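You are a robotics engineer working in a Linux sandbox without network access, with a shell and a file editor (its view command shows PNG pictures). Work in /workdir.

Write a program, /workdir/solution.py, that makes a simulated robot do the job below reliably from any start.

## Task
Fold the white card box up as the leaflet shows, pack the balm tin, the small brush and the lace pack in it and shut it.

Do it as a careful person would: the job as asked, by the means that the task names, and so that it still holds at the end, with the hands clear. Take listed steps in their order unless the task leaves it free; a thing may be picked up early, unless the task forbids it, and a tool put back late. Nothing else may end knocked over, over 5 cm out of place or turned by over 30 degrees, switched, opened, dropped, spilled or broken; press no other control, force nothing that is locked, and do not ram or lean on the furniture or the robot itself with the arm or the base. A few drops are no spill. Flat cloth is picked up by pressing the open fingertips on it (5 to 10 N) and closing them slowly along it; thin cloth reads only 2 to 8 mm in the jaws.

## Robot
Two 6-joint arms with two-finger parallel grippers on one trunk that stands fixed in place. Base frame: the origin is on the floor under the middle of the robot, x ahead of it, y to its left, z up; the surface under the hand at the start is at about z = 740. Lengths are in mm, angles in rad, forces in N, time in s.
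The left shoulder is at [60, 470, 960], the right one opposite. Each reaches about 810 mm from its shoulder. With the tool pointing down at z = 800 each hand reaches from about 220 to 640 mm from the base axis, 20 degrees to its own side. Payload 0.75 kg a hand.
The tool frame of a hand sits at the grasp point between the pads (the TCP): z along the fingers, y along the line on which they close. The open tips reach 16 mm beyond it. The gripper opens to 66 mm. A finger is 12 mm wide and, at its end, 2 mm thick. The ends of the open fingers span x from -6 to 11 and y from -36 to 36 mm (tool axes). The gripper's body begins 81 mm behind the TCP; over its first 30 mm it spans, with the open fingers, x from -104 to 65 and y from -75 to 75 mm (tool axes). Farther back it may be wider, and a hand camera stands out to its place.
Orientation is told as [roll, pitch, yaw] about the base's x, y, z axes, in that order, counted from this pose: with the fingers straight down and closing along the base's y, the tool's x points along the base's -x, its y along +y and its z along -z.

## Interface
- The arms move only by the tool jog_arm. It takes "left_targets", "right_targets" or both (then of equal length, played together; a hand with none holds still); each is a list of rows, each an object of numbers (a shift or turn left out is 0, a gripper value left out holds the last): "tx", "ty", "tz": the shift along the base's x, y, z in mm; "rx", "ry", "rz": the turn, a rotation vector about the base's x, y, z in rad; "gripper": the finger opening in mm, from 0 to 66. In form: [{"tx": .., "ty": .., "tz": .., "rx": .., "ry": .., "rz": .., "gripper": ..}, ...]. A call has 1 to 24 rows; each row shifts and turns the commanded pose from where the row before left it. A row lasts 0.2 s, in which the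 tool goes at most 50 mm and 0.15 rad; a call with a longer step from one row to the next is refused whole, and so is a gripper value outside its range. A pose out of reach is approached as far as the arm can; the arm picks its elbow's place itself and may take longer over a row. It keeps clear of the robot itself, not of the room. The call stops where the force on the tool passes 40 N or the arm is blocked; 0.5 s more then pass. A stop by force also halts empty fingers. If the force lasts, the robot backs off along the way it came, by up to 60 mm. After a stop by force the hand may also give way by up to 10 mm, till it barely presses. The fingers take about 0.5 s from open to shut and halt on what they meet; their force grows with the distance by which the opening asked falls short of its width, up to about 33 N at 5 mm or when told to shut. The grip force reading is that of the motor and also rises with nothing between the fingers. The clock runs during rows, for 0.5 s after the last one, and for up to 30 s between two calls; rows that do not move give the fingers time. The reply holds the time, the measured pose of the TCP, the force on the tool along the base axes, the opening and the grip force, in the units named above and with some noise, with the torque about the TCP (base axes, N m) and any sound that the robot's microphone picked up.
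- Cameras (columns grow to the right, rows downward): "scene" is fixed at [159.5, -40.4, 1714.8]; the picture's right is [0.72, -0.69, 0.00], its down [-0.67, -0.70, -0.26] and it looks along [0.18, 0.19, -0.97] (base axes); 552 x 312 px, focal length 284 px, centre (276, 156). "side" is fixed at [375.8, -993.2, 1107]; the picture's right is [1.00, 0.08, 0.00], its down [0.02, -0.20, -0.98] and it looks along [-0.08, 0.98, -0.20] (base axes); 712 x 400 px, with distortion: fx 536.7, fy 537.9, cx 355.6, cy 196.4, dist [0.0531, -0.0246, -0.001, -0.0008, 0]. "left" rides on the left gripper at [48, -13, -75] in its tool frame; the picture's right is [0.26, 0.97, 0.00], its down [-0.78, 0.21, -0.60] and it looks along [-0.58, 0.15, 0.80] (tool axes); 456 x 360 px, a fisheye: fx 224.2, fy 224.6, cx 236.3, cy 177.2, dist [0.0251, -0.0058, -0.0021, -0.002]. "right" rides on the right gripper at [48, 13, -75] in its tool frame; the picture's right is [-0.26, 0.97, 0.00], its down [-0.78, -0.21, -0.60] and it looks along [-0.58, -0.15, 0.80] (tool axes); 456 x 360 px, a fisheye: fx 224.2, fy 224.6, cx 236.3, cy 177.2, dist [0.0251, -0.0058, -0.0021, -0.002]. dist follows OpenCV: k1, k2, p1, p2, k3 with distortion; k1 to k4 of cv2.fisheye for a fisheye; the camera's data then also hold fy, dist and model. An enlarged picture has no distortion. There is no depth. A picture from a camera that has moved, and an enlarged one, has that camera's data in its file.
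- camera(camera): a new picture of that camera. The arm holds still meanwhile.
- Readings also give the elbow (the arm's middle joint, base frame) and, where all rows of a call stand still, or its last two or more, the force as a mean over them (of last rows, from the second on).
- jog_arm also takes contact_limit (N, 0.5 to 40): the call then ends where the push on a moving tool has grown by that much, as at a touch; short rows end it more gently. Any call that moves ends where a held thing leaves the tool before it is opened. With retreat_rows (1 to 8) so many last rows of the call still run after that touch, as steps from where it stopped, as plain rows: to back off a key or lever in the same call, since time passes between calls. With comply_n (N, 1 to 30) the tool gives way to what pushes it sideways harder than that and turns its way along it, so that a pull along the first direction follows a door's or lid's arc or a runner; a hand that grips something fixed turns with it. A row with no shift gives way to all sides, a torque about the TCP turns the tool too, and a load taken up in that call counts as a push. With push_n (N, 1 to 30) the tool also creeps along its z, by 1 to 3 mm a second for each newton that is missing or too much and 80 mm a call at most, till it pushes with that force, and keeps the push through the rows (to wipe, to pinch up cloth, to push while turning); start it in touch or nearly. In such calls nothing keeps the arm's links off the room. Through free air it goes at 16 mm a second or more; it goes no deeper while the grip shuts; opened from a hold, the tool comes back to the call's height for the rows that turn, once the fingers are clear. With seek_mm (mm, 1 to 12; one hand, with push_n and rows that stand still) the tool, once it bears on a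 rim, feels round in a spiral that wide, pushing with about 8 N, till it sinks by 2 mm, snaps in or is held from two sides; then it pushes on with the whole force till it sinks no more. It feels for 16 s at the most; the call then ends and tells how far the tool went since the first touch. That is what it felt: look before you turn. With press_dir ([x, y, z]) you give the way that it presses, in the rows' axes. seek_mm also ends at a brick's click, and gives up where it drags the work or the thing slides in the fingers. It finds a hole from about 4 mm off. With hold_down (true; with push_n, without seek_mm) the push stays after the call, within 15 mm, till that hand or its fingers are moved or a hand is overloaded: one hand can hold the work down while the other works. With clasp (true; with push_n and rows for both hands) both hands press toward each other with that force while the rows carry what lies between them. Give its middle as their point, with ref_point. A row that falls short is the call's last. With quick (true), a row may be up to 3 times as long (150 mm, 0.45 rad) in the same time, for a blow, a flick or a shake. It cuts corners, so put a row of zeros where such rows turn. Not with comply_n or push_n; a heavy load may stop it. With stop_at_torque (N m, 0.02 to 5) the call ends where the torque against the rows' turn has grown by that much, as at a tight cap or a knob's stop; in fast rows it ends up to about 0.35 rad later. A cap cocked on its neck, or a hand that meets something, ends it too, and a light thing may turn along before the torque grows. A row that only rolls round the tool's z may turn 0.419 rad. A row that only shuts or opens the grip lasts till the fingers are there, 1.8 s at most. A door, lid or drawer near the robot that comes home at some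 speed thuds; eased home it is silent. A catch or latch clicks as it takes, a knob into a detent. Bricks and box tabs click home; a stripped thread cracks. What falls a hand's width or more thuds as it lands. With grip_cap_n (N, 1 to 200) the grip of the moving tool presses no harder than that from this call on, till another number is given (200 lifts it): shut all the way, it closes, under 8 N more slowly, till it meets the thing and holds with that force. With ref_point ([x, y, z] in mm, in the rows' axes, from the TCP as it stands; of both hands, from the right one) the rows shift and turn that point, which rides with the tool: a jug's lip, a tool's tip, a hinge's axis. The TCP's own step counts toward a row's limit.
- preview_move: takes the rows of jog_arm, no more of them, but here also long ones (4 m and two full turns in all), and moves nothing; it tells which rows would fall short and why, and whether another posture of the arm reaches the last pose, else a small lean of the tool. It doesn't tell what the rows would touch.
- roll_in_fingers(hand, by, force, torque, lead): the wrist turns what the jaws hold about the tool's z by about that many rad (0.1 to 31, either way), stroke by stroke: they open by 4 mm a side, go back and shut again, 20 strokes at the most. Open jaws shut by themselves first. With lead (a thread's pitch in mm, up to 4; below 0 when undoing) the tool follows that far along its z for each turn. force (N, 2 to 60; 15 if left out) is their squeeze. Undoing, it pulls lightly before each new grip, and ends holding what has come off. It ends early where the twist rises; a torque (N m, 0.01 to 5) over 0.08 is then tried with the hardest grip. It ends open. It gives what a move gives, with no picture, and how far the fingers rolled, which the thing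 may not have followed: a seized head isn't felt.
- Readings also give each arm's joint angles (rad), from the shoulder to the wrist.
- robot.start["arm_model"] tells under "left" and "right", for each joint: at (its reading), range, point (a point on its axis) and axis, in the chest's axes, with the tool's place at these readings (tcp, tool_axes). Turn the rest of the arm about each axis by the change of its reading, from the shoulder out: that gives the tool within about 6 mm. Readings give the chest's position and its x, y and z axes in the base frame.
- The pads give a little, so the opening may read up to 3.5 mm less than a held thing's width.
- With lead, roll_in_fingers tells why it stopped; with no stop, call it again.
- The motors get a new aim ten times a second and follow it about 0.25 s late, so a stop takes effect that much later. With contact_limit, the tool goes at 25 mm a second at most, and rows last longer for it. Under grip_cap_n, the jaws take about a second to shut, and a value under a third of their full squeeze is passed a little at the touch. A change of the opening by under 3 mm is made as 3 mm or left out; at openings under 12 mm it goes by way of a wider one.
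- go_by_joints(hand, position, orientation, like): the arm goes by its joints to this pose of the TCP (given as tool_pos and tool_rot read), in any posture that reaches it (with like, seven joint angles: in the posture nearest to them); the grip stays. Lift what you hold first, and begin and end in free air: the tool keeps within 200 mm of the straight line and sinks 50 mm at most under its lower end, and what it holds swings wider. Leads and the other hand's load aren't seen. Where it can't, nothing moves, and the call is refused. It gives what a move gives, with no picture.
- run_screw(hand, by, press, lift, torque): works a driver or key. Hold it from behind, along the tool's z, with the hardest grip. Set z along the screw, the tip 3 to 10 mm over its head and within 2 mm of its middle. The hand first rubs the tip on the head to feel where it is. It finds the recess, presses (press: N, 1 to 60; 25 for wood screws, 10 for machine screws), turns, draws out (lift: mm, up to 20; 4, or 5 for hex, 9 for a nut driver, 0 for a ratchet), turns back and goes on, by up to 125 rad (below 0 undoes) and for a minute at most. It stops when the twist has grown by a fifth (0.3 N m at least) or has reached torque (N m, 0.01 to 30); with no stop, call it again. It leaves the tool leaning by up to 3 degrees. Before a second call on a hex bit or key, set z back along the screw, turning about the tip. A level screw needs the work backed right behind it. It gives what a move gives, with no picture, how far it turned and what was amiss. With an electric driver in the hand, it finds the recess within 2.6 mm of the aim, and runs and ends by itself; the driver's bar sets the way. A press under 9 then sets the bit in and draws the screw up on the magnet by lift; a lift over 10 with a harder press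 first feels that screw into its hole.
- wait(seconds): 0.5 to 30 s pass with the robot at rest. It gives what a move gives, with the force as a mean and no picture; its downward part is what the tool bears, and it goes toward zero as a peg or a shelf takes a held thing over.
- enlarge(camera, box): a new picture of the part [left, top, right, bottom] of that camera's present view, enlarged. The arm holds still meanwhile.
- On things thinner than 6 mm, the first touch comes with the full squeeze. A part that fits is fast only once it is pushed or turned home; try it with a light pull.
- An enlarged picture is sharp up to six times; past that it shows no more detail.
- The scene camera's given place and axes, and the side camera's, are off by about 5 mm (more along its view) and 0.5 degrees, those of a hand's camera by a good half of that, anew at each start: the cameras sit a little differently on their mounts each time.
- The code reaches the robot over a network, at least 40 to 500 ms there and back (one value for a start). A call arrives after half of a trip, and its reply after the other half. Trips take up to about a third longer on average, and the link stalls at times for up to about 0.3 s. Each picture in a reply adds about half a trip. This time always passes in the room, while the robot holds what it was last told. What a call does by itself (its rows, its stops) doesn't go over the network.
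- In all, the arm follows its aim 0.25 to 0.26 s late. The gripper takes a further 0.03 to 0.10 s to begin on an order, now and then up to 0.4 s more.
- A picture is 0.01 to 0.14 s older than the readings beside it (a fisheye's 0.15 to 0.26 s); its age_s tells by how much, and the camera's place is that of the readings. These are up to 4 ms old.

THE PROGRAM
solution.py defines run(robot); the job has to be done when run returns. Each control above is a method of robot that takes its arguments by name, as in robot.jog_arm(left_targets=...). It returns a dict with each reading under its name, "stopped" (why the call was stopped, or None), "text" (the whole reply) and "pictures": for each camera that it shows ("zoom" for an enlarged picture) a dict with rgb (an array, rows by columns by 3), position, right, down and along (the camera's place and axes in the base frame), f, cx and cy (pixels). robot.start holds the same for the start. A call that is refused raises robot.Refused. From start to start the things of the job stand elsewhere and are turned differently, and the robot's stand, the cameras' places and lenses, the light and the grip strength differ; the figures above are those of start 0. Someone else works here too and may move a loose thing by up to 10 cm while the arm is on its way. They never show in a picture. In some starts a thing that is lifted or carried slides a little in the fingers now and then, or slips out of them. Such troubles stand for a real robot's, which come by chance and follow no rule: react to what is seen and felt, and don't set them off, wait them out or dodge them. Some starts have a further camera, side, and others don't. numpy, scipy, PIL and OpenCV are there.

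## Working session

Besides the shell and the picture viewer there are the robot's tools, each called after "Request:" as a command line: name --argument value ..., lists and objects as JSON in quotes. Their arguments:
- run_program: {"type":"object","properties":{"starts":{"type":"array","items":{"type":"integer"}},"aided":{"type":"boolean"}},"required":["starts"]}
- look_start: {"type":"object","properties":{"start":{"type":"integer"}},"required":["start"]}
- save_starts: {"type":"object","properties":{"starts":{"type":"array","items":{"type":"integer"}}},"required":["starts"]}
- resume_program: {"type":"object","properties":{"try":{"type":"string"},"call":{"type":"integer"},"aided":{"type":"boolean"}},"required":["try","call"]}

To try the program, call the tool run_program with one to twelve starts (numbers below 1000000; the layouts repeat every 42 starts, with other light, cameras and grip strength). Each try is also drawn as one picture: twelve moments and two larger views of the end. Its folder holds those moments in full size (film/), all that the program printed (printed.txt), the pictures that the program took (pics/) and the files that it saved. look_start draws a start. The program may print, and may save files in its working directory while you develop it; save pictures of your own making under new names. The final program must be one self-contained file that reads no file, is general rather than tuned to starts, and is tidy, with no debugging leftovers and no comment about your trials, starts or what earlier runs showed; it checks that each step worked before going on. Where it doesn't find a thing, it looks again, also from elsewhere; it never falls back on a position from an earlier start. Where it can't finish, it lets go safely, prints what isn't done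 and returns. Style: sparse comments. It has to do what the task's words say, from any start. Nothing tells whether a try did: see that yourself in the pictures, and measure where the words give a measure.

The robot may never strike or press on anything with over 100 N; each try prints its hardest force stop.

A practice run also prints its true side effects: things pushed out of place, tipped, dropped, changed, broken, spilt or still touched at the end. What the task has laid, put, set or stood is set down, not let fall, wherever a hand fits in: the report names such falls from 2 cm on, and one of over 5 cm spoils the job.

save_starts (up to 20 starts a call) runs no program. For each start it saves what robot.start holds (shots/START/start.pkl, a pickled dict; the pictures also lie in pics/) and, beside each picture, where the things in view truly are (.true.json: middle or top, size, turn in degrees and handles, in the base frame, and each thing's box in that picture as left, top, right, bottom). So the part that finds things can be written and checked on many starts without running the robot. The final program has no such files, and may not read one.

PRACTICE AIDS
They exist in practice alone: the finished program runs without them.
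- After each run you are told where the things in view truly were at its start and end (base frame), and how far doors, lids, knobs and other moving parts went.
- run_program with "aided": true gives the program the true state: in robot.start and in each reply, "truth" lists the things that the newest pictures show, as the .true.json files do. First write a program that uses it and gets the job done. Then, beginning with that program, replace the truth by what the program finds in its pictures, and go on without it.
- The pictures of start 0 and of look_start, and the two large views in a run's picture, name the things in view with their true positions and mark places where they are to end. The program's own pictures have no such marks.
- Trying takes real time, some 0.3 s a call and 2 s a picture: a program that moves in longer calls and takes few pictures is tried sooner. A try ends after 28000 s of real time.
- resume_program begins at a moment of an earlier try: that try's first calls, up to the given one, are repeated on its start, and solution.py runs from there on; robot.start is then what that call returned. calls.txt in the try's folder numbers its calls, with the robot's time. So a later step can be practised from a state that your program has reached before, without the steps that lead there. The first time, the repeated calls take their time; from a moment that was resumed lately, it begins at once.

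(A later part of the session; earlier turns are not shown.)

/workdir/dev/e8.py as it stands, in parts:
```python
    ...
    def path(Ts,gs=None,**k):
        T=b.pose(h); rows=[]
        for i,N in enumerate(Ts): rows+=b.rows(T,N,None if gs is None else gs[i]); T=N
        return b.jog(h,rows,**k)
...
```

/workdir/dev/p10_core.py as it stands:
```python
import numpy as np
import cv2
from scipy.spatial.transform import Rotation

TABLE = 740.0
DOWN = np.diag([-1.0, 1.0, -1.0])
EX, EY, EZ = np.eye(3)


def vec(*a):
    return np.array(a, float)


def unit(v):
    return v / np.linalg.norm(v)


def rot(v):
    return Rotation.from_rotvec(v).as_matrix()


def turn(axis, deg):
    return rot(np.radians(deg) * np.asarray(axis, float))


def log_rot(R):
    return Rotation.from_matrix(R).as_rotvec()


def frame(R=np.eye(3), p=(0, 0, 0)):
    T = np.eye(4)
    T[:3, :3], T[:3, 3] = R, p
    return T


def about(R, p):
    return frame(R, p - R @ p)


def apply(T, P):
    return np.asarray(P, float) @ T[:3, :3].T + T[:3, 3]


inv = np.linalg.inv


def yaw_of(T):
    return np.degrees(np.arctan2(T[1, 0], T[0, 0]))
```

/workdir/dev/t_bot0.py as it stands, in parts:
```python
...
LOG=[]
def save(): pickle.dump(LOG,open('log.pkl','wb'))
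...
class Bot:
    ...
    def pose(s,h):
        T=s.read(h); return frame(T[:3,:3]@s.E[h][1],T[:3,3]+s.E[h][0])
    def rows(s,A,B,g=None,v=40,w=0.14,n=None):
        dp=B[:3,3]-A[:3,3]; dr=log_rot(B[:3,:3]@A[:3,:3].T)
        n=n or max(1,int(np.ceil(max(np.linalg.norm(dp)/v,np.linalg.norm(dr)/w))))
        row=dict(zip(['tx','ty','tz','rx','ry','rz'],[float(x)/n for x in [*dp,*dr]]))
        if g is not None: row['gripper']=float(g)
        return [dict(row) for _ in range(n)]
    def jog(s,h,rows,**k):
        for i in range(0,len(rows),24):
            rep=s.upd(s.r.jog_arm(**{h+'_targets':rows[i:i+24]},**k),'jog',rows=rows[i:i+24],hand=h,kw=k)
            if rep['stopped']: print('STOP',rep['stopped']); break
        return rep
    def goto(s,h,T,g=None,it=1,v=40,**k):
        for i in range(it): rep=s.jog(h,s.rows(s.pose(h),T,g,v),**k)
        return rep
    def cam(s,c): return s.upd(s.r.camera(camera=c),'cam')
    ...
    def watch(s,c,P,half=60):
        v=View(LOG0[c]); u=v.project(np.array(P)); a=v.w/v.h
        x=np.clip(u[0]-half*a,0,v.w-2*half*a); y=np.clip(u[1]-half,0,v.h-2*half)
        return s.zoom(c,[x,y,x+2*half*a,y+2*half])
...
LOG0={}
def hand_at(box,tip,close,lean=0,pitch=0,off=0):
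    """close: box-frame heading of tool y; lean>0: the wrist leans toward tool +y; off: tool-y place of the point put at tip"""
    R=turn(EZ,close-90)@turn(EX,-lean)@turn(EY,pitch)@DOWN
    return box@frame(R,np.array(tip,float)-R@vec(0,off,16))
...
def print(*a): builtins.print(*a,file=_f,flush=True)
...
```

View /tmp/m.png

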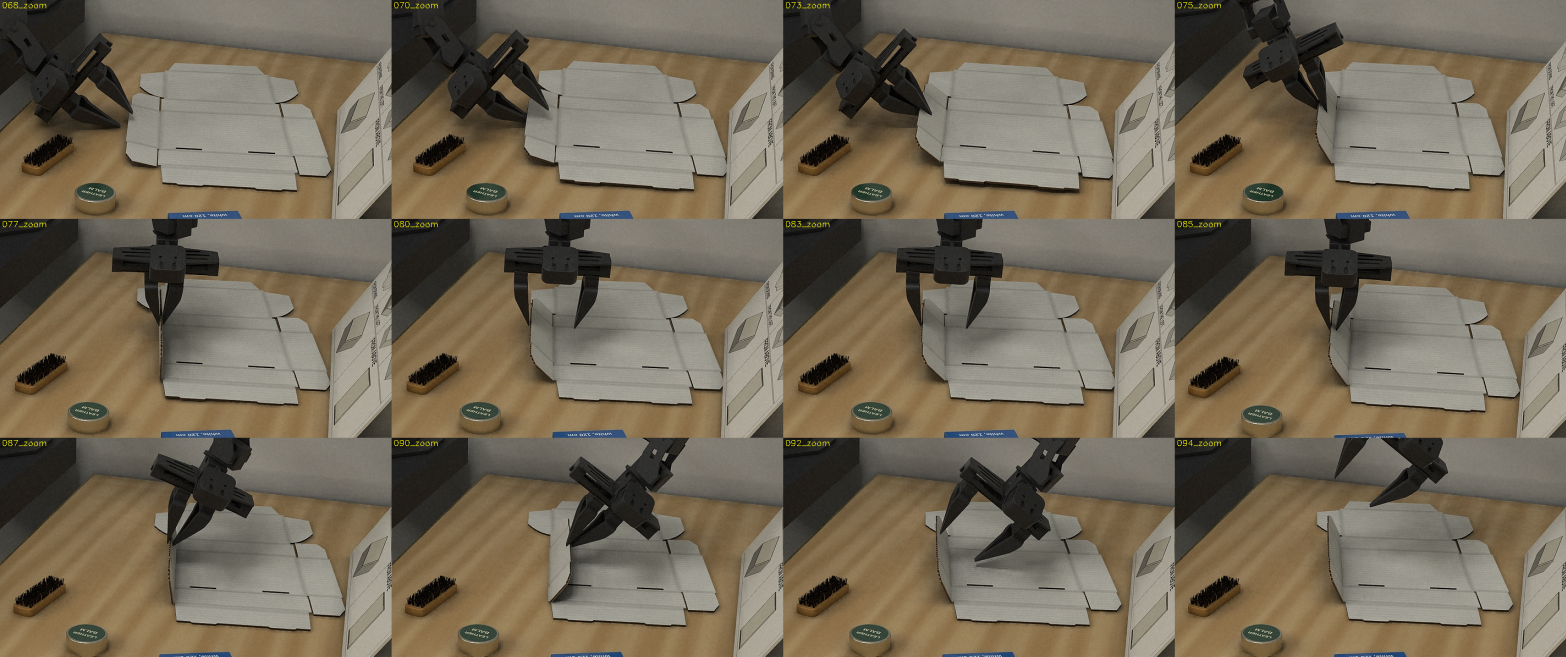

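```bash
cd /workdir; ls; ls dev; ls runs; wc -l dev/*.py; cat dev/mk0.sh; cat dev/last.sh
```

```text
dev
geo.py
pics
runs
shots
solution.py
start0
base0.py
d1.py
d2.py
d3.py
d_col.py
e1.py
e2.py
e3.py
e4.py
e5.py
e6.py
e7.py
e8.py
last.sh
mk0.sh
mont.py
p10_core.py
p15_kin.py
p20_blank.py
p30_view.py
rect.py
t_bot0.py
t_fit0.py
003_start3
004_start9
005_start9
006_start9
007_start24
008_start24
009_start9
010_start9
011_start9
012_start9
   40 dev/base0.py
   14 dev/d1.py
   16 dev/d2.py
    8 dev/d3.py
    9 dev/d_col.py
   18 dev/e1.py
   16 dev/e2.py
   19 dev/e3.py
   12 dev/e4.py
   19 dev/e5.py
   29 dev/e6.py
   25 dev/e7.py
   26 dev/e8.py
   13 dev/mont.py
   50 dev/p10_core.py
   44 dev/p15_kin.py
  102 dev/p20_blank.py
   51 dev/p30_view.py
   20 dev/rect.py
   66 dev/t_bot0.py
   77 dev/t_fit0.py
  674 total
cd /workdir/dev; cat p10_core.py p15_kin.py p20_blank.py p30_view.py t_fit0.py t_bot0.py $1 > ../solution.py
ls -d /workdir/runs/* | tail -1
```

```bash
cd /workdir/dev; cat p10_core.py p15_kin.py p20_blank.py p30_view.py
```

```text
import numpy as np
import cv2
from scipy.spatial.transform import Rotation

TABLE = 740.0
DOWN = np.diag([-1.0, 1.0, -1.0])
EX, EY, EZ = np.eye(3)


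def vec(*a):
    return np.array(a, float)


def unit(v):
    return v / np.linalg.norm(v)


def rot(v):
    return Rotation.from_rotvec(v).as_matrix()


def turn(axis, deg):
    return rot(np.radians(deg) * np.asarray(axis, float))


def log_rot(R):
    return Rotation.from_matrix(R).as_rotvec()


def frame(R=np.eye(3), p=(0, 0, 0)):
    T = np.eye(4)
    T[:3, :3], T[:3, 3] = R, p
    return T


def about(R, p):
    return frame(R, p - R @ p)


def apply(T, P):
    return np.asarray(P, float) @ T[:3, :3].T + T[:3, 3]


inv = np.linalg.inv


def yaw_of(T):
    return np.degrees(np.arctan2(T[1, 0], T[0, 0]))


SHOULDER = {"left": vec(60, 470, 960), "right": vec(60, -470, 960)}
HANDED = {"left": -1.0, "right": 1.0}
JOINT_LOW = vec(-3.05, -1.81, 0.035, -3.05, -1.83, -3.05)
JOINT_HIGH = vec(3.05, 1.22, 3.10, 3.05, 2.19, 3.05)
UPPER_ARM, FOREARM, WRIST = vec(60, 0, 300), 300.0, 199.7
FLANGE = np.array([[0, 0, 1.0], [0, 1, 0], [-1, 0, 0]])


def chain(hand, q):
    """The tool's frame, with each joint's axis and a point on it."""
    s = HANDED[hand]
    R, p, axes, points = np.eye(3), SHOULDER[hand], [], []
    for axis, angle, link in ((s * EZ, q[0], 0 * EX), (EY, q[1], UPPER_ARM), (EY, q[2] - np.pi / 2, FOREARM * EX),
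                              (s * EX, q[3], 0 * EX), (EY, q[4], WRIST * EX), (s * EX, q[5], 0 * EX)):
        axes.append(R @ axis)
        points.append(p)
        R = R @ rot(axis * angle)
        p = p + R @ link
    return frame(R @ FLANGE, p), np.array(axes), np.array(points)


def jacobian(hand, q):
    T, axes, points = chain(hand, q)
    return np.vstack([np.cross(axes, T[:3, 3] - points).T, axes.T])


def joints_for(hand, T, near=None):
    """Elbow-up joint angles for a tool frame (None if out of reach), continuous with near if given."""
    s, upper = HANDED[hand], np.linalg.norm(UPPER_ARM)
    w = T[:3, 3] - WRIST * T[:3, 2] - SHOULDER[hand]
    d = np.linalg.norm(w)
    if not 60 < d < upper + FOREARM:
        return None
    lean = np.arctan2(np.hypot(w[0], w[1]), w[2]) - np.arccos((upper ** 2 + d * d - FOREARM ** 2) / (2 * upper * d))
    bend = np.pi - np.arccos((upper ** 2 + FOREARM ** 2 - d * d) / (2 * upper * FOREARM))
    kink = np.arctan2(UPPER_ARM[0], UPPER_ARM[2])
    q = vec(s * np.arctan2(w[1], w[0]), lean - kink, bend + kink, 0, 0, 0)
    M = (rot(s * q[0] * EZ) @ rot((q[1] + q[2] - np.pi / 2) * EY)).T @ T[:3, :3] @ FLANGE.T
    q[3:] = s * np.arctan2(M[1, 0], -M[2, 0]), np.arccos(np.clip(M[0, 0], -1, 1)), s * np.arctan2(M[0, 1], M[0, 2])
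    if near is not None:
        q[3::2] += 2 * np.pi * np.round((near[3::2] - q[3::2]) / (2 * np.pi))
    return q


# The blank in its own frame: origin in the middle of the floor panel, lid toward +y, z up.
HALF = 1.5


def mirrored(half):
    return half + [(-x, y) for x, y in half[::-1]]


def blank_panels():
    """name: (parent, point on the crease, crease axis, outline)"""
    panels = {
        "floor": (None, (0, 0), (1, 0), mirrored([(91.5, -71.5), (91.5, 71.5)])),
        "front": ("floor", (0, -71.5), (-1, 0), mirrored([(93.5, -120.5), (93.5, -71.5)])),
        "top": ("front", (0, -120.5), (-1, 0), mirrored([(89.5, -127.4), (89.5, -120.5)])),
        "inner": ("top", (0, -127.4), (-1, 0), mirrored(
            [(33, -175), (35, -177.7), (66.3, -177.7), (68.3, -175), (86.5, -175), (89.5, -127.4)])),
        "back": ("floor", (0, 71.5), (1, 0), mirrored([(92, 71.5), (92, 120.6)])),
        "lid": ("back", (0, 120.6), (1, 0), mirrored([(87.2, 120.6), (87.2, 253.6)])),
        "flap": ("lid", (0, 253.6), (1, 0), mirrored([(81.5, 253.6), (71, 294)])),
    }
    for tag, s in (("R", 1), ("L", -1)):
        def side(pts):
            return [(s * x, y) for x, y in pts[::s]]
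        panels["side" + tag] = ("floor", (91.5 * s, 0), (0, -s),
                                side([(91.5, -68.2), (141, -68.2), (141, 68.2), (91.5, 68.2)]))
        panels["fear" + tag] = ("side" + tag, (0, -68.2), (-1, 0),
                                side([(95.3, -127.7), (129, -127.7), (139, -108), (139, -68.2), (95.3, -68.2)]))
        panels["bear" + tag] = ("side" + tag, (0, 68.2), (1, 0),
                                side([(95.3, 68.2), (139, 68.2), (139, 105.5), (129.5, 124), (95.3, 124)]))
        panels["wing" + tag] = ("lid", (87.2 * s, 0), (0, -s),
                                side([(87.2, 127), (96, 128.7), (103.8, 133.7), (111.4, 142), (121.3, 156.7),
                                      (128.5, 172.4), (128.5, 231.2), (87.2, 246.6)]))
    return panels


PANELS = blank_panels()
NAMES = list(PANELS)
INDEX = {n: i for i, n in enumerate(NAMES)}
SLOTS = [[(s * x, y) for x, y in [(32, -67.3), (32, -62.8), (68.8, -62.8), (68.8, -67.3)][::s]] for s in (1, -1)]


def panel_frames(angles):
    """Flat blank coordinates to the box frame, for each panel."""
    out = {}
    for name, (parent, point, axis, _) in PANELS.items():
        out[name] = np.eye(4) if parent is None else \
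            out[parent] @ about(turn((*axis, 0), angles.get(name, 0.0)), vec(*point, 0))
    return out


def carried_by(name):
    kids = [n for n in NAMES if PANELS[n][0] == name]
    return [INDEX[name]] + [i for k in kids for i in carried_by(k)]


def label_map():
    labels = np.full((1000, 600), 255, np.uint8)
    for i, outline in enumerate([PANELS[n][3] for n in NAMES]):
        cv2.fillPoly(labels, [np.round((np.array(outline) + (150, 190)) * 32).astype(np.int32)], i, shift=4)
    return labels


LABELS = label_map()


def label_at(xy):
    ij = np.round((np.nan_to_num(xy[..., :2]) + (150, 190)).clip(-1, 600) * 2).astype(int)
    return LABELS[ij[..., 1].clip(0, 999), ij[..., 0].clip(0, 599)]


def edge_samples(step=3.5):
    """Points along the panels' edges: place, outward normal, panel, and the neighbour across a crease (or 255)."""
    rows = []
    for i, outline in [(INDEX[n], PANELS[n][3]) for n in NAMES] + [(0, s) for s in SLOTS]:
        pts = np.array(outline, float)
        for a, b in zip(pts, np.roll(pts, -1, 0)):
            length = np.linalg.norm(b - a)
            t = (b - a) / length
            count = int(round(length / step))
            for k in range(count):
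                p, n = a + (k + 0.5) / count * (b - a), vec(t[1], -t[0])
                beyond = int(label_at(p + 1.1 * n))
                rows.append((*p, 0, *n, 0, i, 255 if beyond == i else beyond))
    rows = np.array(rows)
    return rows[:, :3], rows[:, 3:6], rows[:, 6].astype(int), rows[:, 7].astype(int)


EDGE_AT, EDGE_OUT, EDGE_PANEL, EDGE_NEXT = edge_samples()


def first_hit(frames, eye, points):
    """Along each ray from eye through a point: the share of that way to each panel (inf where it misses)."""
    out = np.full((len(NAMES), len(points)), np.inf)
    for i, name in enumerate(NAMES):
        back = inv(frames[name])
        e, d = apply(back, eye), (points - eye) @ back[:3, :3].T
        t = (np.sign(e[2]) * HALF - e[2]) / np.where(abs(d[:, 2]) < 1e-9, 1e-9, d[:, 2])
        hit = (t > 0) & (label_at(e + t[:, None] * d) == i)
        out[i, hit] = t[hit]
    return out


class View:
    """A picture with its camera."""

    def __init__(self, pic):
        self.rgb = np.asarray(pic["rgb"])
        self.h, self.w = self.rgb.shape[:2]
        axes = Rotation.from_matrix(np.array([pic["right"], pic["down"], pic["along"]], float).T).as_matrix()
        self.pose = frame(axes, pic["position"])
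        self.focal = vec(pic["f"], pic.get("fy", pic["f"]))
        self.centre = vec(pic["cx"], pic["cy"]) - 0.5
        self.dist = np.asarray(pic["dist"], float) if pic.get("model") == "fisheye" else None

    def pixel(self, P):
        """Camera coordinates to pixels."""
        if self.dist is None:
            return P[..., :2] / np.maximum(P[..., 2:], 1.0) * self.focal + self.centre
        r = np.maximum(np.hypot(P[..., 0], P[..., 1]), 1e-9)
        a = np.arctan2(r, P[..., 2]).clip(0, 1.4)
        bent = a * np.polyval([*self.dist[::-1], 1], a * a)
        return P[..., :2] * (bent / r)[..., None] * self.focal + self.centre

    def project(self, P):
        return self.pixel(apply(inv(self.pose), P))

    def ray(self, uv):
        """Pixels to directions in camera coordinates."""
        m = (np.asarray(uv, float) - self.centre) / self.focal
        if self.dist is None:
            return np.concatenate([m, np.ones_like(m[..., :1])], -1)
        bent = np.maximum(np.linalg.norm(m, axis=-1), 1e-9)
        a = bent
        for _ in range(5):
            a = bent / np.polyval([*self.dist[::-1], 1], a * a)
        return np.concatenate([m * (np.sin(a) / bent)[..., None], np.cos(a)[..., None]], -1)

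    def on_plane(self, uv, z):
        d = self.ray(uv) @ self.pose[:3, :3].T
        return self.pose[:3, 3] + d * ((z - self.pose[2, 3]) / d[..., 2:])

    def inside(self, uv, margin=2):
        ok = (uv >= margin).all(-1) & (uv[..., 0] < self.w - 1 - margin) & (uv[..., 1] < self.h - 1 - margin)
        if self.dist is not None:
            ok &= np.linalg.norm(uv - self.centre, axis=-1) < 236 - margin
        return ok


def sample(image, uv):
    return cv2.remap(image, uv[..., 0].astype(np.float32), uv[..., 1].astype(np.float32), cv2.INTER_LINEAR,
                     borderMode=cv2.BORDER_REPLICATE)
```

```bash
cd /workdir/dev; cat t_fit0.py t_bot0.py; cat e8.py
```

```text
def features(view):
    f = cv2.GaussianBlur(view.rgb.astype(np.float32), (0, 0), 0.6)
    grey = f.mean(-1)
    warm = (f[..., 0] - f[..., 2]) / (grey + 6)
    level = np.percentile(grey, 85)
    dark = cv2.morphologyEx((grey < 0.42 * level).astype(np.uint8), cv2.MORPH_OPEN, np.ones((7, 7), np.uint8))
    dark = cv2.dilate(dark, np.ones((5, 5), np.uint8))
    return np.dstack([warm, np.log(grey + 10), dark.astype(np.float32)])

def visible_edges(view, cam_in_box, angles):
    F = panel_frames(angles)
    eye = cam_in_box[:3,3]
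    M = np.array([F[n] for n in NAMES])[EDGE_PANEL]
    P = np.einsum('nij,nj->ni', M[:, :3, :3], EDGE_AT) + M[:, :3, 3]
    N = np.einsum('nij,nj->ni', M[:, :3, :3], EDGE_OUT)
    up = M[:, :3, 2]
    facing = ((eye - P) * up).sum(1)
    P = P + up * (HALF * np.sign(facing))[:, None]
    hits = first_hit(F, eye, P - 1.0 * N)
    hits[EDGE_PANEL, np.arange(len(P))] = np.inf
    dist=np.linalg.norm(eye-P,axis=1)
    keep = (hits.min(0) > 1 - 1.0/dist) & (abs(facing)/dist>0.15) & (EDGE_NEXT==255)
    behind = first_hit(F, eye, P + 4.5 * N)
    behind[EDGE_PANEL, np.arange(len(P))] = np.inf
    return P[keep], N[keep], np.cross(up,N)[keep], EDGE_PANEL[keep], np.isfinite(behind.min(0))[keep], F, keep

def fit_view(view, box, angles, free=(), pivot=None, sig=(8,8,8,.06,.06,.06), sched=(24,16,10,6,4,3,3), draw=None):
    """box: box->world; returns corrected camera pose"""
    feat = features(view); angles=dict(angles); a0=dict(angles)
    cam = view.pose.copy(); pivot = cam[:3,3] if pivot is None else pivot
    x = np.zeros(6+len(free)); S=np.array(list(sig)+[25]*len(free),float)
    for L in sched:
        cam = frame(p=x[:3]) @ about(rot(x[3:6]), pivot) @ view.pose
        for k,n in enumerate(free): angles[n]=a0.get(n,0)+x[6+k]
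        P,N,T,pan,oncard,F,keep = visible_edges(view, inv(box)@cam, angles)
        C = inv(cam)@box; Pc=apply(C,P)
        uv = view.pixel(Pc)
        J = np.stack([(view.pixel(Pc+0.01*e)-uv)/0.01 for e in np.eye(3)],-1)
        t = np.einsum('nij,nj->ni',J,T@C[:3,:3].T); o=np.einsum('nij,nj->ni',J,N@C[:3,:3].T)
        n = np.stack([t[:,1],-t[:,0]],1); n/=np.linalg.norm(n,axis=1)[:,None]+1e-9; n*=np.sign((n*o).sum(1))[:,None]
        ok = view.inside(uv,4)&(Pc[:,2]>10)
        if L>6: ok&=~oncard
        ks=np.arange(-L-2,L+2.01,0.5)
        tt=np.stack([-n[:,1],n[:,0]],1)
        prof=sum(sample(feat,uv[:,None]+ks[None,:,None]*n[:,None]+d*tt[:,None]) for d in (-1.5,0,1.5))/3
        d=prof[:,6:]-prof[:,:-6]; kk=ks[3:-3]
        score=np.where(oncard[:,None],0,np.maximum(d[...,0],0))+0.7*np.maximum(-d[...,1],0)
        bad=(prof[:,6:,2]+prof[:,:-6,2])>0.1
        score=np.where(bad,0,score)
        w=score*np.exp(-0.5*(kk/(0.8*L))**2)
        j=w.argmax(1); r=np.arange(len(j))
        for _ in range(3):
            j=np.clip(j,1,len(kk)-2); j=j+(score[r,j+1]>score[r,j])*1-(score[r,j-1]>np.maximum(score[r,j],score[r,j+1]))*1
        j=np.clip(j,1,len(kk)-2); a,b,c=score[r,j-1],score[r,j],score[r,j+1]
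        off=kk[j]+0.5*np.clip(0.5*(a-c)/np.minimum(a-2*b+c,-1e-6),-1,1)
        ok&=(b>0.15)&(a>0)&(c>0)
        g=np.einsum('ni,nij->nj',n,J)@cam[:3,:3].T
        Pw=apply(box,P)
        A=[-g, -np.cross(Pw-pivot-x[:3],g)]
        for nm in free:
            Fw=box@F[nm]; ax=Fw[:3,:3]@vec(*PANELS[nm][2],0); p=apply(Fw,vec(*PANELS[nm][1],0))
            A.append((np.isin(pan,carried_by(nm))*(np.cross(ax,Pw-p)*g).sum(1)*np.pi/180)[:,None])
        A=np.hstack(A)[ok]; y=off[ok]; dx=np.zeros_like(x)
        for it in range(6):
            e=y-A@dx; s=max(0.6,L/(2+1.5*it)); W=1/(1+(e/s)**2)**2/ (s*s*4)
            H=A.T@(A*W[:,None])+np.diag(S**-2.0)
            dx=np.linalg.solve(H,A.T@(W*y)-x/S**2)
        x=x+dx
    cam = frame(p=x[:3]) @ about(rot(x[3:6]), pivot) @ view.pose
    for k,nm in enumerate(free): angles[nm]=a0.get(nm,0)+x[6+k]
    e=y-A@dx
    if draw is not None:
        im=cv2.resize(view.rgb[:,:,::-1],None,fx=2,fy=2,interpolation=cv2.INTER_CUBIC)
        for p,k in zip(uv,ok):
            if abs(p).max()<2000: cv2.circle(im,tuple(np.round((p*2+.5)).astype(int)),1,(0,0,255) if k else (255,0,0),-1)
        draw.append(im)
    return cam,angles,dict(n=len(e),inl=int((abs(e)<1).sum()),rms=float(np.sqrt(np.mean(e[abs(e)<2]**2))),cov=np.linalg.inv(H),idx=np.where(keep)[0][ok],e=e,scale=(n*o).sum(1)[ok])
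import pickle
np.set_printoptions(precision=1, suppress=True, linewidth=200)
LOG=[]
def save(): pickle.dump(LOG,open('log.pkl','wb'))
SHORT={'white card box '+k:v for k,v in {'back wall':'back','lid':'lid','lid flap':'flap','front wall':'front','wall top':'top','inner wall':'inner','left side':'sideL','right side':'sideR','left front ear':'fearL','right front ear':'fearR','left back ear':'bearL','right back ear':'bearR','left lid wing':'wingL','right lid wing':'wingR'}.items()}
class Bot:
    def __init__(s, robot):
        s.r=robot; s.last=dict(robot.start); s.ang={}; s.E={h:(np.zeros(3),np.eye(3)) for h in HANDED}; s.box=None; s.things={}
        s.upd(robot.start,'start')
    def upd(s, rep, tag='', **k):
        s.last.update({k:v for k,v in rep.items() if k!='pictures'})
        for t in rep.get('truth') or []:
            s.things[t['name']]=t
            if t['name'] in SHORT: s.ang[SHORT[t['name']]]=t['now']
            if t['name']=='white card box': s.box=frame(turn(EZ,t['yaw']),[*t['centre'][:2],741.5]); s.tb=(t['centre'],t['yaw'],t['tilt'])
        LOG.append((tag,dict(s.last,pictures=rep.get('pictures',{}),**k))); return rep
    def read(s,h): return frame(Rotation.from_euler('xyz',s.last[h+'_tool_rot']).as_matrix()@DOWN,s.last[h+'_tool_pos'])
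    def pose(s,h):
        T=s.read(h); return frame(T[:3,:3]@s.E[h][1],T[:3,3]+s.E[h][0])
    def rows(s,A,B,g=None,v=40,w=0.14,n=None):
        dp=B[:3,3]-A[:3,3]; dr=log_rot(B[:3,:3]@A[:3,:3].T)
        n=n or max(1,int(np.ceil(max(np.linalg.norm(dp)/v,np.linalg.norm(dr)/w))))
        row=dict(zip(['tx','ty','tz','rx','ry','rz'],[float(x)/n for x in [*dp,*dr]]))
        if g is not None: row['gripper']=float(g)
        return [dict(row) for _ in range(n)]
    def jog(s,h,rows,**k):
        for i in range(0,len(rows),24):
            rep=s.upd(s.r.jog_arm(**{h+'_targets':rows[i:i+24]},**k),'jog',rows=rows[i:i+24],hand=h,kw=k)
            if rep['stopped']: print('STOP',rep['stopped']); break
        return rep
    def goto(s,h,T,g=None,it=1,v=40,**k):
        for i in range(it): rep=s.jog(h,s.rows(s.pose(h),T,g,v),**k)
        return rep
    def cam(s,c): return s.upd(s.r.camera(camera=c),'cam')
    def zoom(s,c,box): return s.upd(s.r.enlarge(camera=c,box=[int(x) for x in box]),'zoom '+c)
    def watch(s,c,P,half=60):
        v=View(LOG0[c]); u=v.project(np.array(P)); a=v.w/v.h
        x=np.clip(u[0]-half*a,0,v.w-2*half*a); y=np.clip(u[1]-half,0,v.h-2*half)
        return s.zoom(c,[x,y,x+2*half*a,y+2*half])
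    def calib(s,h,free=()):
        v=View(s.cam(h)['pictures'][h]); T=s.read(h)
        cam,a,q=fit_view(v,s.box,s.ang,free,pivot=T[:3,3])
        Tt=cam@inv(v.pose)@T; s.E[h]=(Tt[:3,3]-T[:3,3],T[:3,:3].T@Tt[:3,:3])
        print('calib',s.E[h][0],np.degrees(log_rot(s.E[h][1])),q['n'],q['inl'])
    def say(s,h,tag=''):
        T=inv(s.box)@s.pose(h)
        print(f"#{len(LOG)-1} {tag} t{s.last['t']} tip",apply(T,[0,0,16]),'w',s.last[h+'_width'],'gf',s.last[h+'_grasp_force'],'F',s.last[h+'_ft_force'],s.tb,{k:v for k,v in s.ang.items() if abs(v)>1})
LOG0={}
def hand_at(box,tip,close,lean=0,pitch=0,off=0):
    """close: box-frame heading of tool y; lean>0: the wrist leans toward tool +y; off: tool-y place of the point put at tip"""
    R=turn(EZ,close-90)@turn(EX,-lean)@turn(EY,pitch)@DOWN
    return box@frame(R,np.array(tip,float)-R@vec(0,off,16))
import builtins
_f=open('out.txt','w')
def print(*a): builtins.print(*a,file=_f,flush=True)
def touch(b,h,step=-1.5,thr=5,n=14,quiet=True):
    f0=b.last[h+'_ft_force'][2]
    for k in range(n):
        z=b.read(h)[2,3]
        b.jog(h,[{'tz':step}])
        if not quiet: b.say(h,'down')
        if b.last[h+'_ft_force'][2]>thr+3 and k>1: break
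def tilted(p,heading,tilt,roll=0):
    """fingers point toward heading, tilted from vertical"""
    R=turn(EZ,heading)@turn(EY,-tilt)@turn(EZ,roll)@DOWN
    return frame(R,np.array(p,float)-16*R[:,2])
def run(robot):
    b=Bot(robot); LOG0.update(pickle.load(open('/workdir/shots/9/start.pkl','rb'))['pictures']); h='left'
    b.cam('side'); B=b.box.copy(); b.E[h]=(vec(-0.1,-1.9,-0.6),rot(np.radians([-0.6,1.3,4.2])))
    def W(t,c='side'):
        b.watch(c,apply(B,[-34,0,30]),64); T=inv(b.box)@b.pose(h); w=b.last[h+'_width']
        print(f"#{len(LOG)-1}",t,'out',apply(T,[0,-w/2,16]),'w',w,b.last[h+'_grasp_force'],'F',B[:3,:3].T@b.last[h+'_ft_force'],b.tb,{k:v for k,v in b.ang.items() if abs(v)>1.5})
    def path(Ts,gs=None,**k):
        T=b.pose(h); rows=[]
        for i,N in enumerate(Ts): rows+=b.rows(T,N,None if gs is None else gs[i]); T=N
        return b.jog(h,rows,**k)
    at=lambda rho,phi: [-91.5-rho*np.cos(np.radians(phi)),0,rho*np.sin(np.radians(phi))]
    held=lambda phi,rho=28: hand_at(B,at(rho,phi),0,phi-90)
    b.goto(h,hand_at(B,[-150,0,30],0,-52,off=-14),28,it=2); b.calib(h); b.E[h][0][2]+=2.5
    b.goto(h,hand_at(B,[-150,0,2],0,-52,off=-14),28,it=3); W('low')
    path([hand_at(B,p,0,-52,off=-14) for p in ([-140,0,2],[-132,0,2],[-127,0,4],[-122,0,8],[-117,0,12],[-113,0,15])]); W('under')
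    B=b.box.copy()
    path([held(38)],[0]); W('grip')
    for rng in ([44,52,60],[68,76,84,90]):
        path([held(p) for p in rng]); W('rot')
    b.jog(h,[{'gripper':66}]); W('open'); b.jog(h,[{}]*24); W('wait'); B=b.box.copy()
    b.jog(h,[{'gripper':0}]); W('close')
    for rng in ([98,106,114],[122,130,135]):
        path([held(p) for p in rng]); W('rot')
    b.jog(h,[{'gripper':66}]); W('open'); b.jog(h,[{'tz':30}]*3); W('up')
    b.jog(h,[{}]*24); W('wait')
    save()
```

View /workdir/start0/pics/000_side.png

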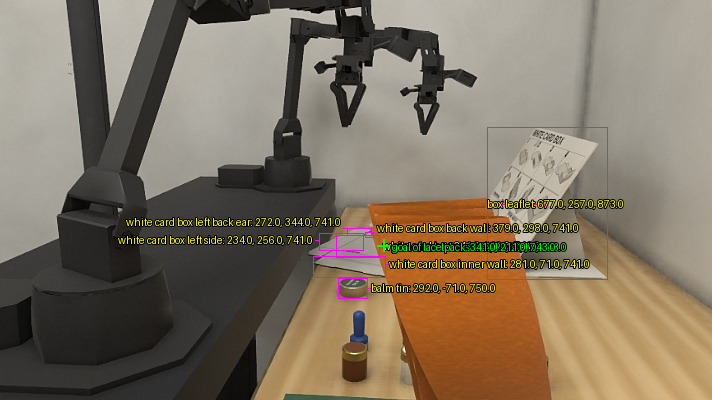

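```bash
cd /workdir; ls pics runs/003_start3 runs/003_start3/pics runs/012_start9; cat runs/012_start9/out.txt; python3 - <<'E'
import json
t=json.load(open('shots/9/pics/000_scene.true.json')) if __import__('os').path.exists('shots/9/pics/000_scene.true.json') else None
print(t if t is None else json.dumps(t)[:3500])
E
ls shots/9 shots/9/pics
```

```text
pics:

runs/003_start3:
calls.txt
film
film.png
pics
printed.txt
solution.py

runs/003_start3/pics:
000_left.json
000_left.png
000_right.json
000_right.png
000_scene.json
000_scene.png
000_side.json
000_side.png
001_zoom.json
001_zoom.png
002_zoom.json
002_zoom.png
003_zoom.json
003_zoom.png
004_zoom.json
004_zoom.png
005_zoom.json
005_zoom.png
006_zoom.json
006_zoom.png
007_zoom.json
007_zoom.png
008_zoom.json
008_zoom.png
009_side.json
009_side.png

runs/012_start9:
calls.txt
film
film.png
log.pkl
out.txt
pics
printed.txt
solution.py
calib [ 3.6 -9.2  0.2] [-1.2 -1.3  4.2] 206 202
#8 low out [-150.8   -2.1    0.8] w 27.7 0.1 F [-1.8 -0.2  1.2] ([513.0, 237.0, 741.0], 13.0, 0) {'sideL': 10.8}
#10 under out [-125.7    1.7    6.6] w 27.8 0.3 F [-1.1  1.3 -5.1] ([522.0, 241.0, 744.0], 13.0, 1) {'sideL': 15.3}
#12 grip out [-114.6   -2.1   19.3] w 1.8 33.1 F [-0.7 -2.1 -4.4] ([526.0, 238.0, 744.0], 11.0, 1) {'sideL': 36.1}
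#14 rot out [-108.3   -6.    24.8] w 1.9 32.9 F [-0.1 -0.2 -1.3] ([522.0, 243.0, 741.0], 12.0, 0) {'sideL': 57.9}
#16 rot out [-92.1 -11.6  34.6] w 1.9 33.2 F [-4.8  4.9  1.8] ([519.0, 253.0, 743.0], 14.0, 1) {'sideL': 88.3}
#18 open out [-128.2  -10.6   33.1] w 66.0 0.1 F [-4.3  3.1  1. ] ([522.0, 254.0, 742.0], 14.0, 0) {'sideL': 43.4}
#20 wait out [-127.7  -11.1   33.4] w 66.0 0.0 F [-1.9  2.5  1.8] ([522.0, 254.0, 742.0], 14.0, 0) {'sideL': 43.4}
#22 close out [-120.5  -12.9   34.1] w 8.0 33.0 F [-0.1  0.   8.4] ([544.0, 255.0, 741.0], 12.0, 0) {'sideL': 53.3}
#24 rot out [-102.1  -14.2   44.2] w 6.8 33.4 F [-2.2 -0.7 19.1] ([544.0, 255.0, 741.0], 12.0, 0) {'sideL': 80.0}
STOP stopped in row 4 (left hand): the force on the tool passed its limit at 40 N (the readings are from after the stop); the commanded pose is now the measured one
#26 rot out [-65.7 -15.   38.6] w 2.0 32.8 F [10.5 -7.2 -3.9] ([518.0, 257.0, 742.0], 13.0, 0) {'sideL': 125.8}
#28 open out [-106.3  -12.4   56.8] w 66.0 0.1 F [ 9.2 -7.9 -5.3] ([530.0, 261.0, 741.0], 15.0, 0) {'sideL': 63.9}
#30 up out [-106.8  -12.9  142.8] w 66.0 0.0 F [ 1.3 -0.5 -3.3] ([530.0, 261.0, 741.0], 15.0, 0) {'sideL': 63.9}
#32 wait out [-106.6  -13.4  145. ] w 66.0 0.1 F [ 2.1 -1.4 -2.1] ([530.0, 261.0, 741.0], 15.0, 0) {'sideL': 63.9}
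{"time_s": 0.0, "things": [{"name": "white card box", "centre": [471.0, 230.0, 741.0], "size": [183.0, 143.0, 3.0], "yaw": 15.0, "tilt": 0, "foot_top_z": [740.0, 743.0], "box": [143, 121, 193, 179]}, {"name": "balm tin", "centre": [405.0, -40.0, 750.0], "size": [52.0, 52.0, 20.0], "yaw": 173.0, "tilt": 0, "foot_top_z": [740.0, 760.0], "box": [241, 178, 258, 196]}, {"name": "white card box inside", "top": [471.0, 232.0, 743.0], "size": [156.0, 106.0], "yaw": 15.0}, {"name": "small brush", "centre": [304.0, 63.0, 750.0], "size": [100.0, 32.0, 20.0], "yaw": -100.0, "tilt": 0, "foot_top_z": [740.0, 760.0], "box": [189, 201, 224, 224]}, {"name": "lace pack", "centre": [547.0, -58.0, 749.0], "size": [85.0, 36.0, 19.0], "yaw": -156.0, "tilt": 0, "foot_top_z": [740.0, 759.0], "box": [258, 130, 275, 159]}, {"name": "white card box back wall", "centre": [447.0, 323.0, 741.0], "moves": "turns", "axis": [0.97, 0.26, 0.0], "pivot": [453.0, 299.0, 741.0], "now": -0.0, "shut_open": [90.0, 0.0], "box": [126, 123, 147, 179]}, {"name": "white card box left back ear", "centre": [335.0, 293.0, 741.0], "handles": [[339.0, 316.0, 741.0]], "moves": "turns", "axis": [0.97, 0.26, 0.0], "pivot": [341.0, 266.0, 741.0], "now": 0.0, "shut_open": [90.0, 0.0], "box": [123, 179, 144, 194]}, {"name": "white card box left side", "centre": [359.0, 200.0, 741.0], "moves": "turns", "axis": [-0.26, 0.97, 0.0], "pivot": [383.0, 207.0, 741.0], "now": 0.0, "shut_open": [90.0, 0.0], "box": [142, 177, 190, 194]}, {"name": "white card box lid", "centre": [423.0, 411.0, 741.0], "moves": "turns", "axis": [0.97, 0.26, 0.0], "pivot": [441.0, 347.0, 741.0], "now": -0.0, "shut_open": [90.0, 0.0], "box": [80, 126, 131, 180]}, {"name": "white card box left lid wing", "centre": [321.0, 387.0, 741.0], "handles": [[304.0, 394.0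, 741.0]], "moves": "turns", "axis": [-0.26, 0.97, 0.0], "pivot": [339.0, 389.0, 741.0], "now": 0.0, "shut_open": [90.0, 0.0], "box": [83, 178, 124, 193]}, {"name": "white card box right back ear", "centre": [559.0, 352.0, 741.0], "handles": [[550.0, 372.0, 741.0]], "moves": "turns", "axis": [0.97, 0.26, 0.0], "pivot": [567.0, 326.0, 741.0], "now": 0.0, "shut_open": [90.0, 0.0], "box": [135, 110, 149, 123]}, {"name": "white card box front wall", "centre": [496.0, 137.0, 741.0], "moves": "turns", "axis": [-0.97, -0.26, 0.0], "pivot": [490.0, 161.0, 741.0], "now": -0.0, "shut_open": [90.0, 0.0], "box": [191, 121, 209, 177]}, {"name": "white card box left front ear", "centre": [384.0, 106.0, 741.0], "handles": [[400.0, 87.0, 741.0]], "moves": "turns", "axis": [-0.97, -0.26, 0.0], "pivot": [376.0, 134.0, 741.0], "now": -0.0, "shut_open": [90.0, 0.0], "box": [190, 177, 210, 192]}, {"name": "white card box right side", "centre": [584.0, 260.0, 741.0], "moves": "turns", "axis": [0.26, -0.97, 0.0], "pivot": [560.0, 254.0, 741.0], "now": 0.0, "shut_open": [90.0, 0.0], "box": [148, 108, 193, 123]}, {"name": "white card box right lid wing", "centre": [525.0, 441.0, 741.0], "handles": [[536.0, 456.0, 741.0]], "moves": "turns", "axis": [0.26, -0.97, 0.0], "pivot": [508.0, 433.0, 741.0], "now": 0.0, "shut_open": [90.0, 0.0], "box": [91, 115, 119, 126]}, {"name": "white card box wall top", "centre": [503.0, 110.0, 741.0], "moves": "turns", "axis": [-0.97, -0.26, 0.0], "pivot": [502.0, 114.0, 741.0], "now": -0.0, "shut_open": [90.0, 0.0], "box": [208, 122, 211, 175]}]}
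shots/9:
pics
start.pkl

shots/9/pics:
000_left.json
000_left.png
000_left.true.json
000_right.json
000_right.png
000_right.true.json
000_scene.json
000_scene.png
000_scene.true.json
000_side.json
000_side.png
000_side.true.json
```

```bash
cd /workdir; python3 dev/mont.py 3 0.7 runs/003_start3/pics/00[1-6]_zoom.png; cat dev/mont.py; cat runs/012_start9/printed.txt | head -50; cat runs/012_start9/calls.txt | tail -5
```

```text
import sys,cv2,numpy as np,glob
def mont(ims,cols,out='/tmp/m.png',scale=1.0):
    h=max(i.shape[0] for i in ims); w=max(i.shape[1] for i in ims)
    P=[np.pad(i,((0,h-i.shape[0]),(0,w-i.shape[1]),(0,0))) for i in ims]
    while len(P)%cols: P.append(np.zeros_like(P[0]))
    M=np.vstack([np.hstack(P[r:r+cols]) for r in range(0,len(P),cols)])
    if scale!=1: M=cv2.resize(M,None,fx=scale,fy=scale,interpolation=cv2.INTER_AREA if scale<1 else cv2.INTER_CUBIC)
    cv2.imwrite(out,M)
if __name__=='__main__':
    cols=int(sys.argv[1]); sc=float(sys.argv[2]); ims=[]
    for f in sys.argv[3:]:
        i=cv2.imread(f); cv2.putText(i,f.split('/')[-1][:-4],(3,14),0,0.5,(0,255,255),1); ims.append(i)
    mont(ims,cols,scale=sc)
75 90.0 s enlarge
76 91.5 s jog_arm
77 91.9 s enlarge
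78 97.6 s jog_arm
79 97.8 s enlarge
```

View /tmp/m.png

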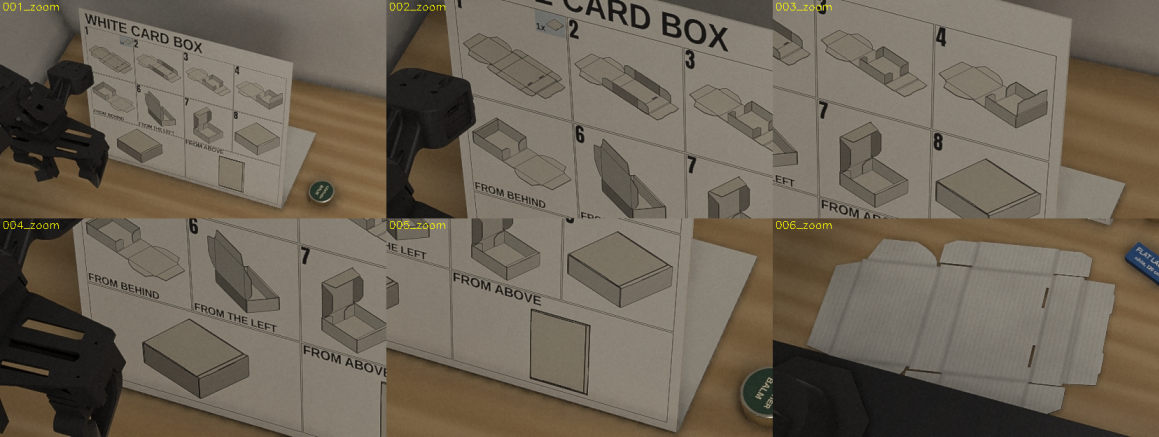

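```bash
cd /workdir/dev; cat >> t_bot0.py <<'E'
def setup(robot,start=9,h='left',E=None):
    b=Bot(robot); LOG0.update(pickle.load(open(f'/workdir/shots/{start}/start.pkl','rb'))['pictures'])
    b.cam('side'); b.E[h]=E or (vec(-0.1,-1.9,-0.6),rot(np.radians([-0.6,1.3,4.2])))
    def W(t,c='side',at=(0,0,30),half=64):
        b.watch(c,apply(b.box,at),half); T=inv(b.box)@b.pose(h); w=b.last[h+'_width']
        print(f"#{len(LOG)-1}",t,'tip',apply(T,[0,0,16]),'w',w,b.last[h+'_grasp_force'],'F',b.box[:3,:3].T@b.last[h+'_ft_force'],*b.tb,' '.join(f'{k}={v:.0f}' for k,v in b.ang.items() if abs(v)>2))
    def path(Ts,gs=None,**k):
        T=b.pose(h); rows=[]
        for i,N in enumerate(Ts): rows+=b.rows(T,N,None if gs is None else gs[i]); T=N
        return b.jog(h,rows,**k)
    return b,W,path
E
cat > e9.py <<'E'
def run(robot):
    b,W,path=setup(robot); h='left'; B=b.box.copy()
    at=lambda rho,phi: [-91.5-rho*np.cos(np.radians(phi)),0,rho*np.sin(np.radians(phi))]
    b.goto(h,hand_at(B,[-130,0,80],0),0); b.goto(h,hand_at(B,[-130,0,36],0),0,it=2); W('start')
    for p in ([-110,0,36],[-100,0,37],[-90,0,38],[-80,0,37],[-70,0,33],[-62,0,26],[-57,0,18],[-55,0,10],[-55,0,5],[-55,0,1]):
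        path([hand_at(B,p,0)]); W(str(p))
    b.jog(h,[{'tz':30}]*3); W('up')
    save()
E
sh mk0.sh e9.py
```

```text
(no output)
```

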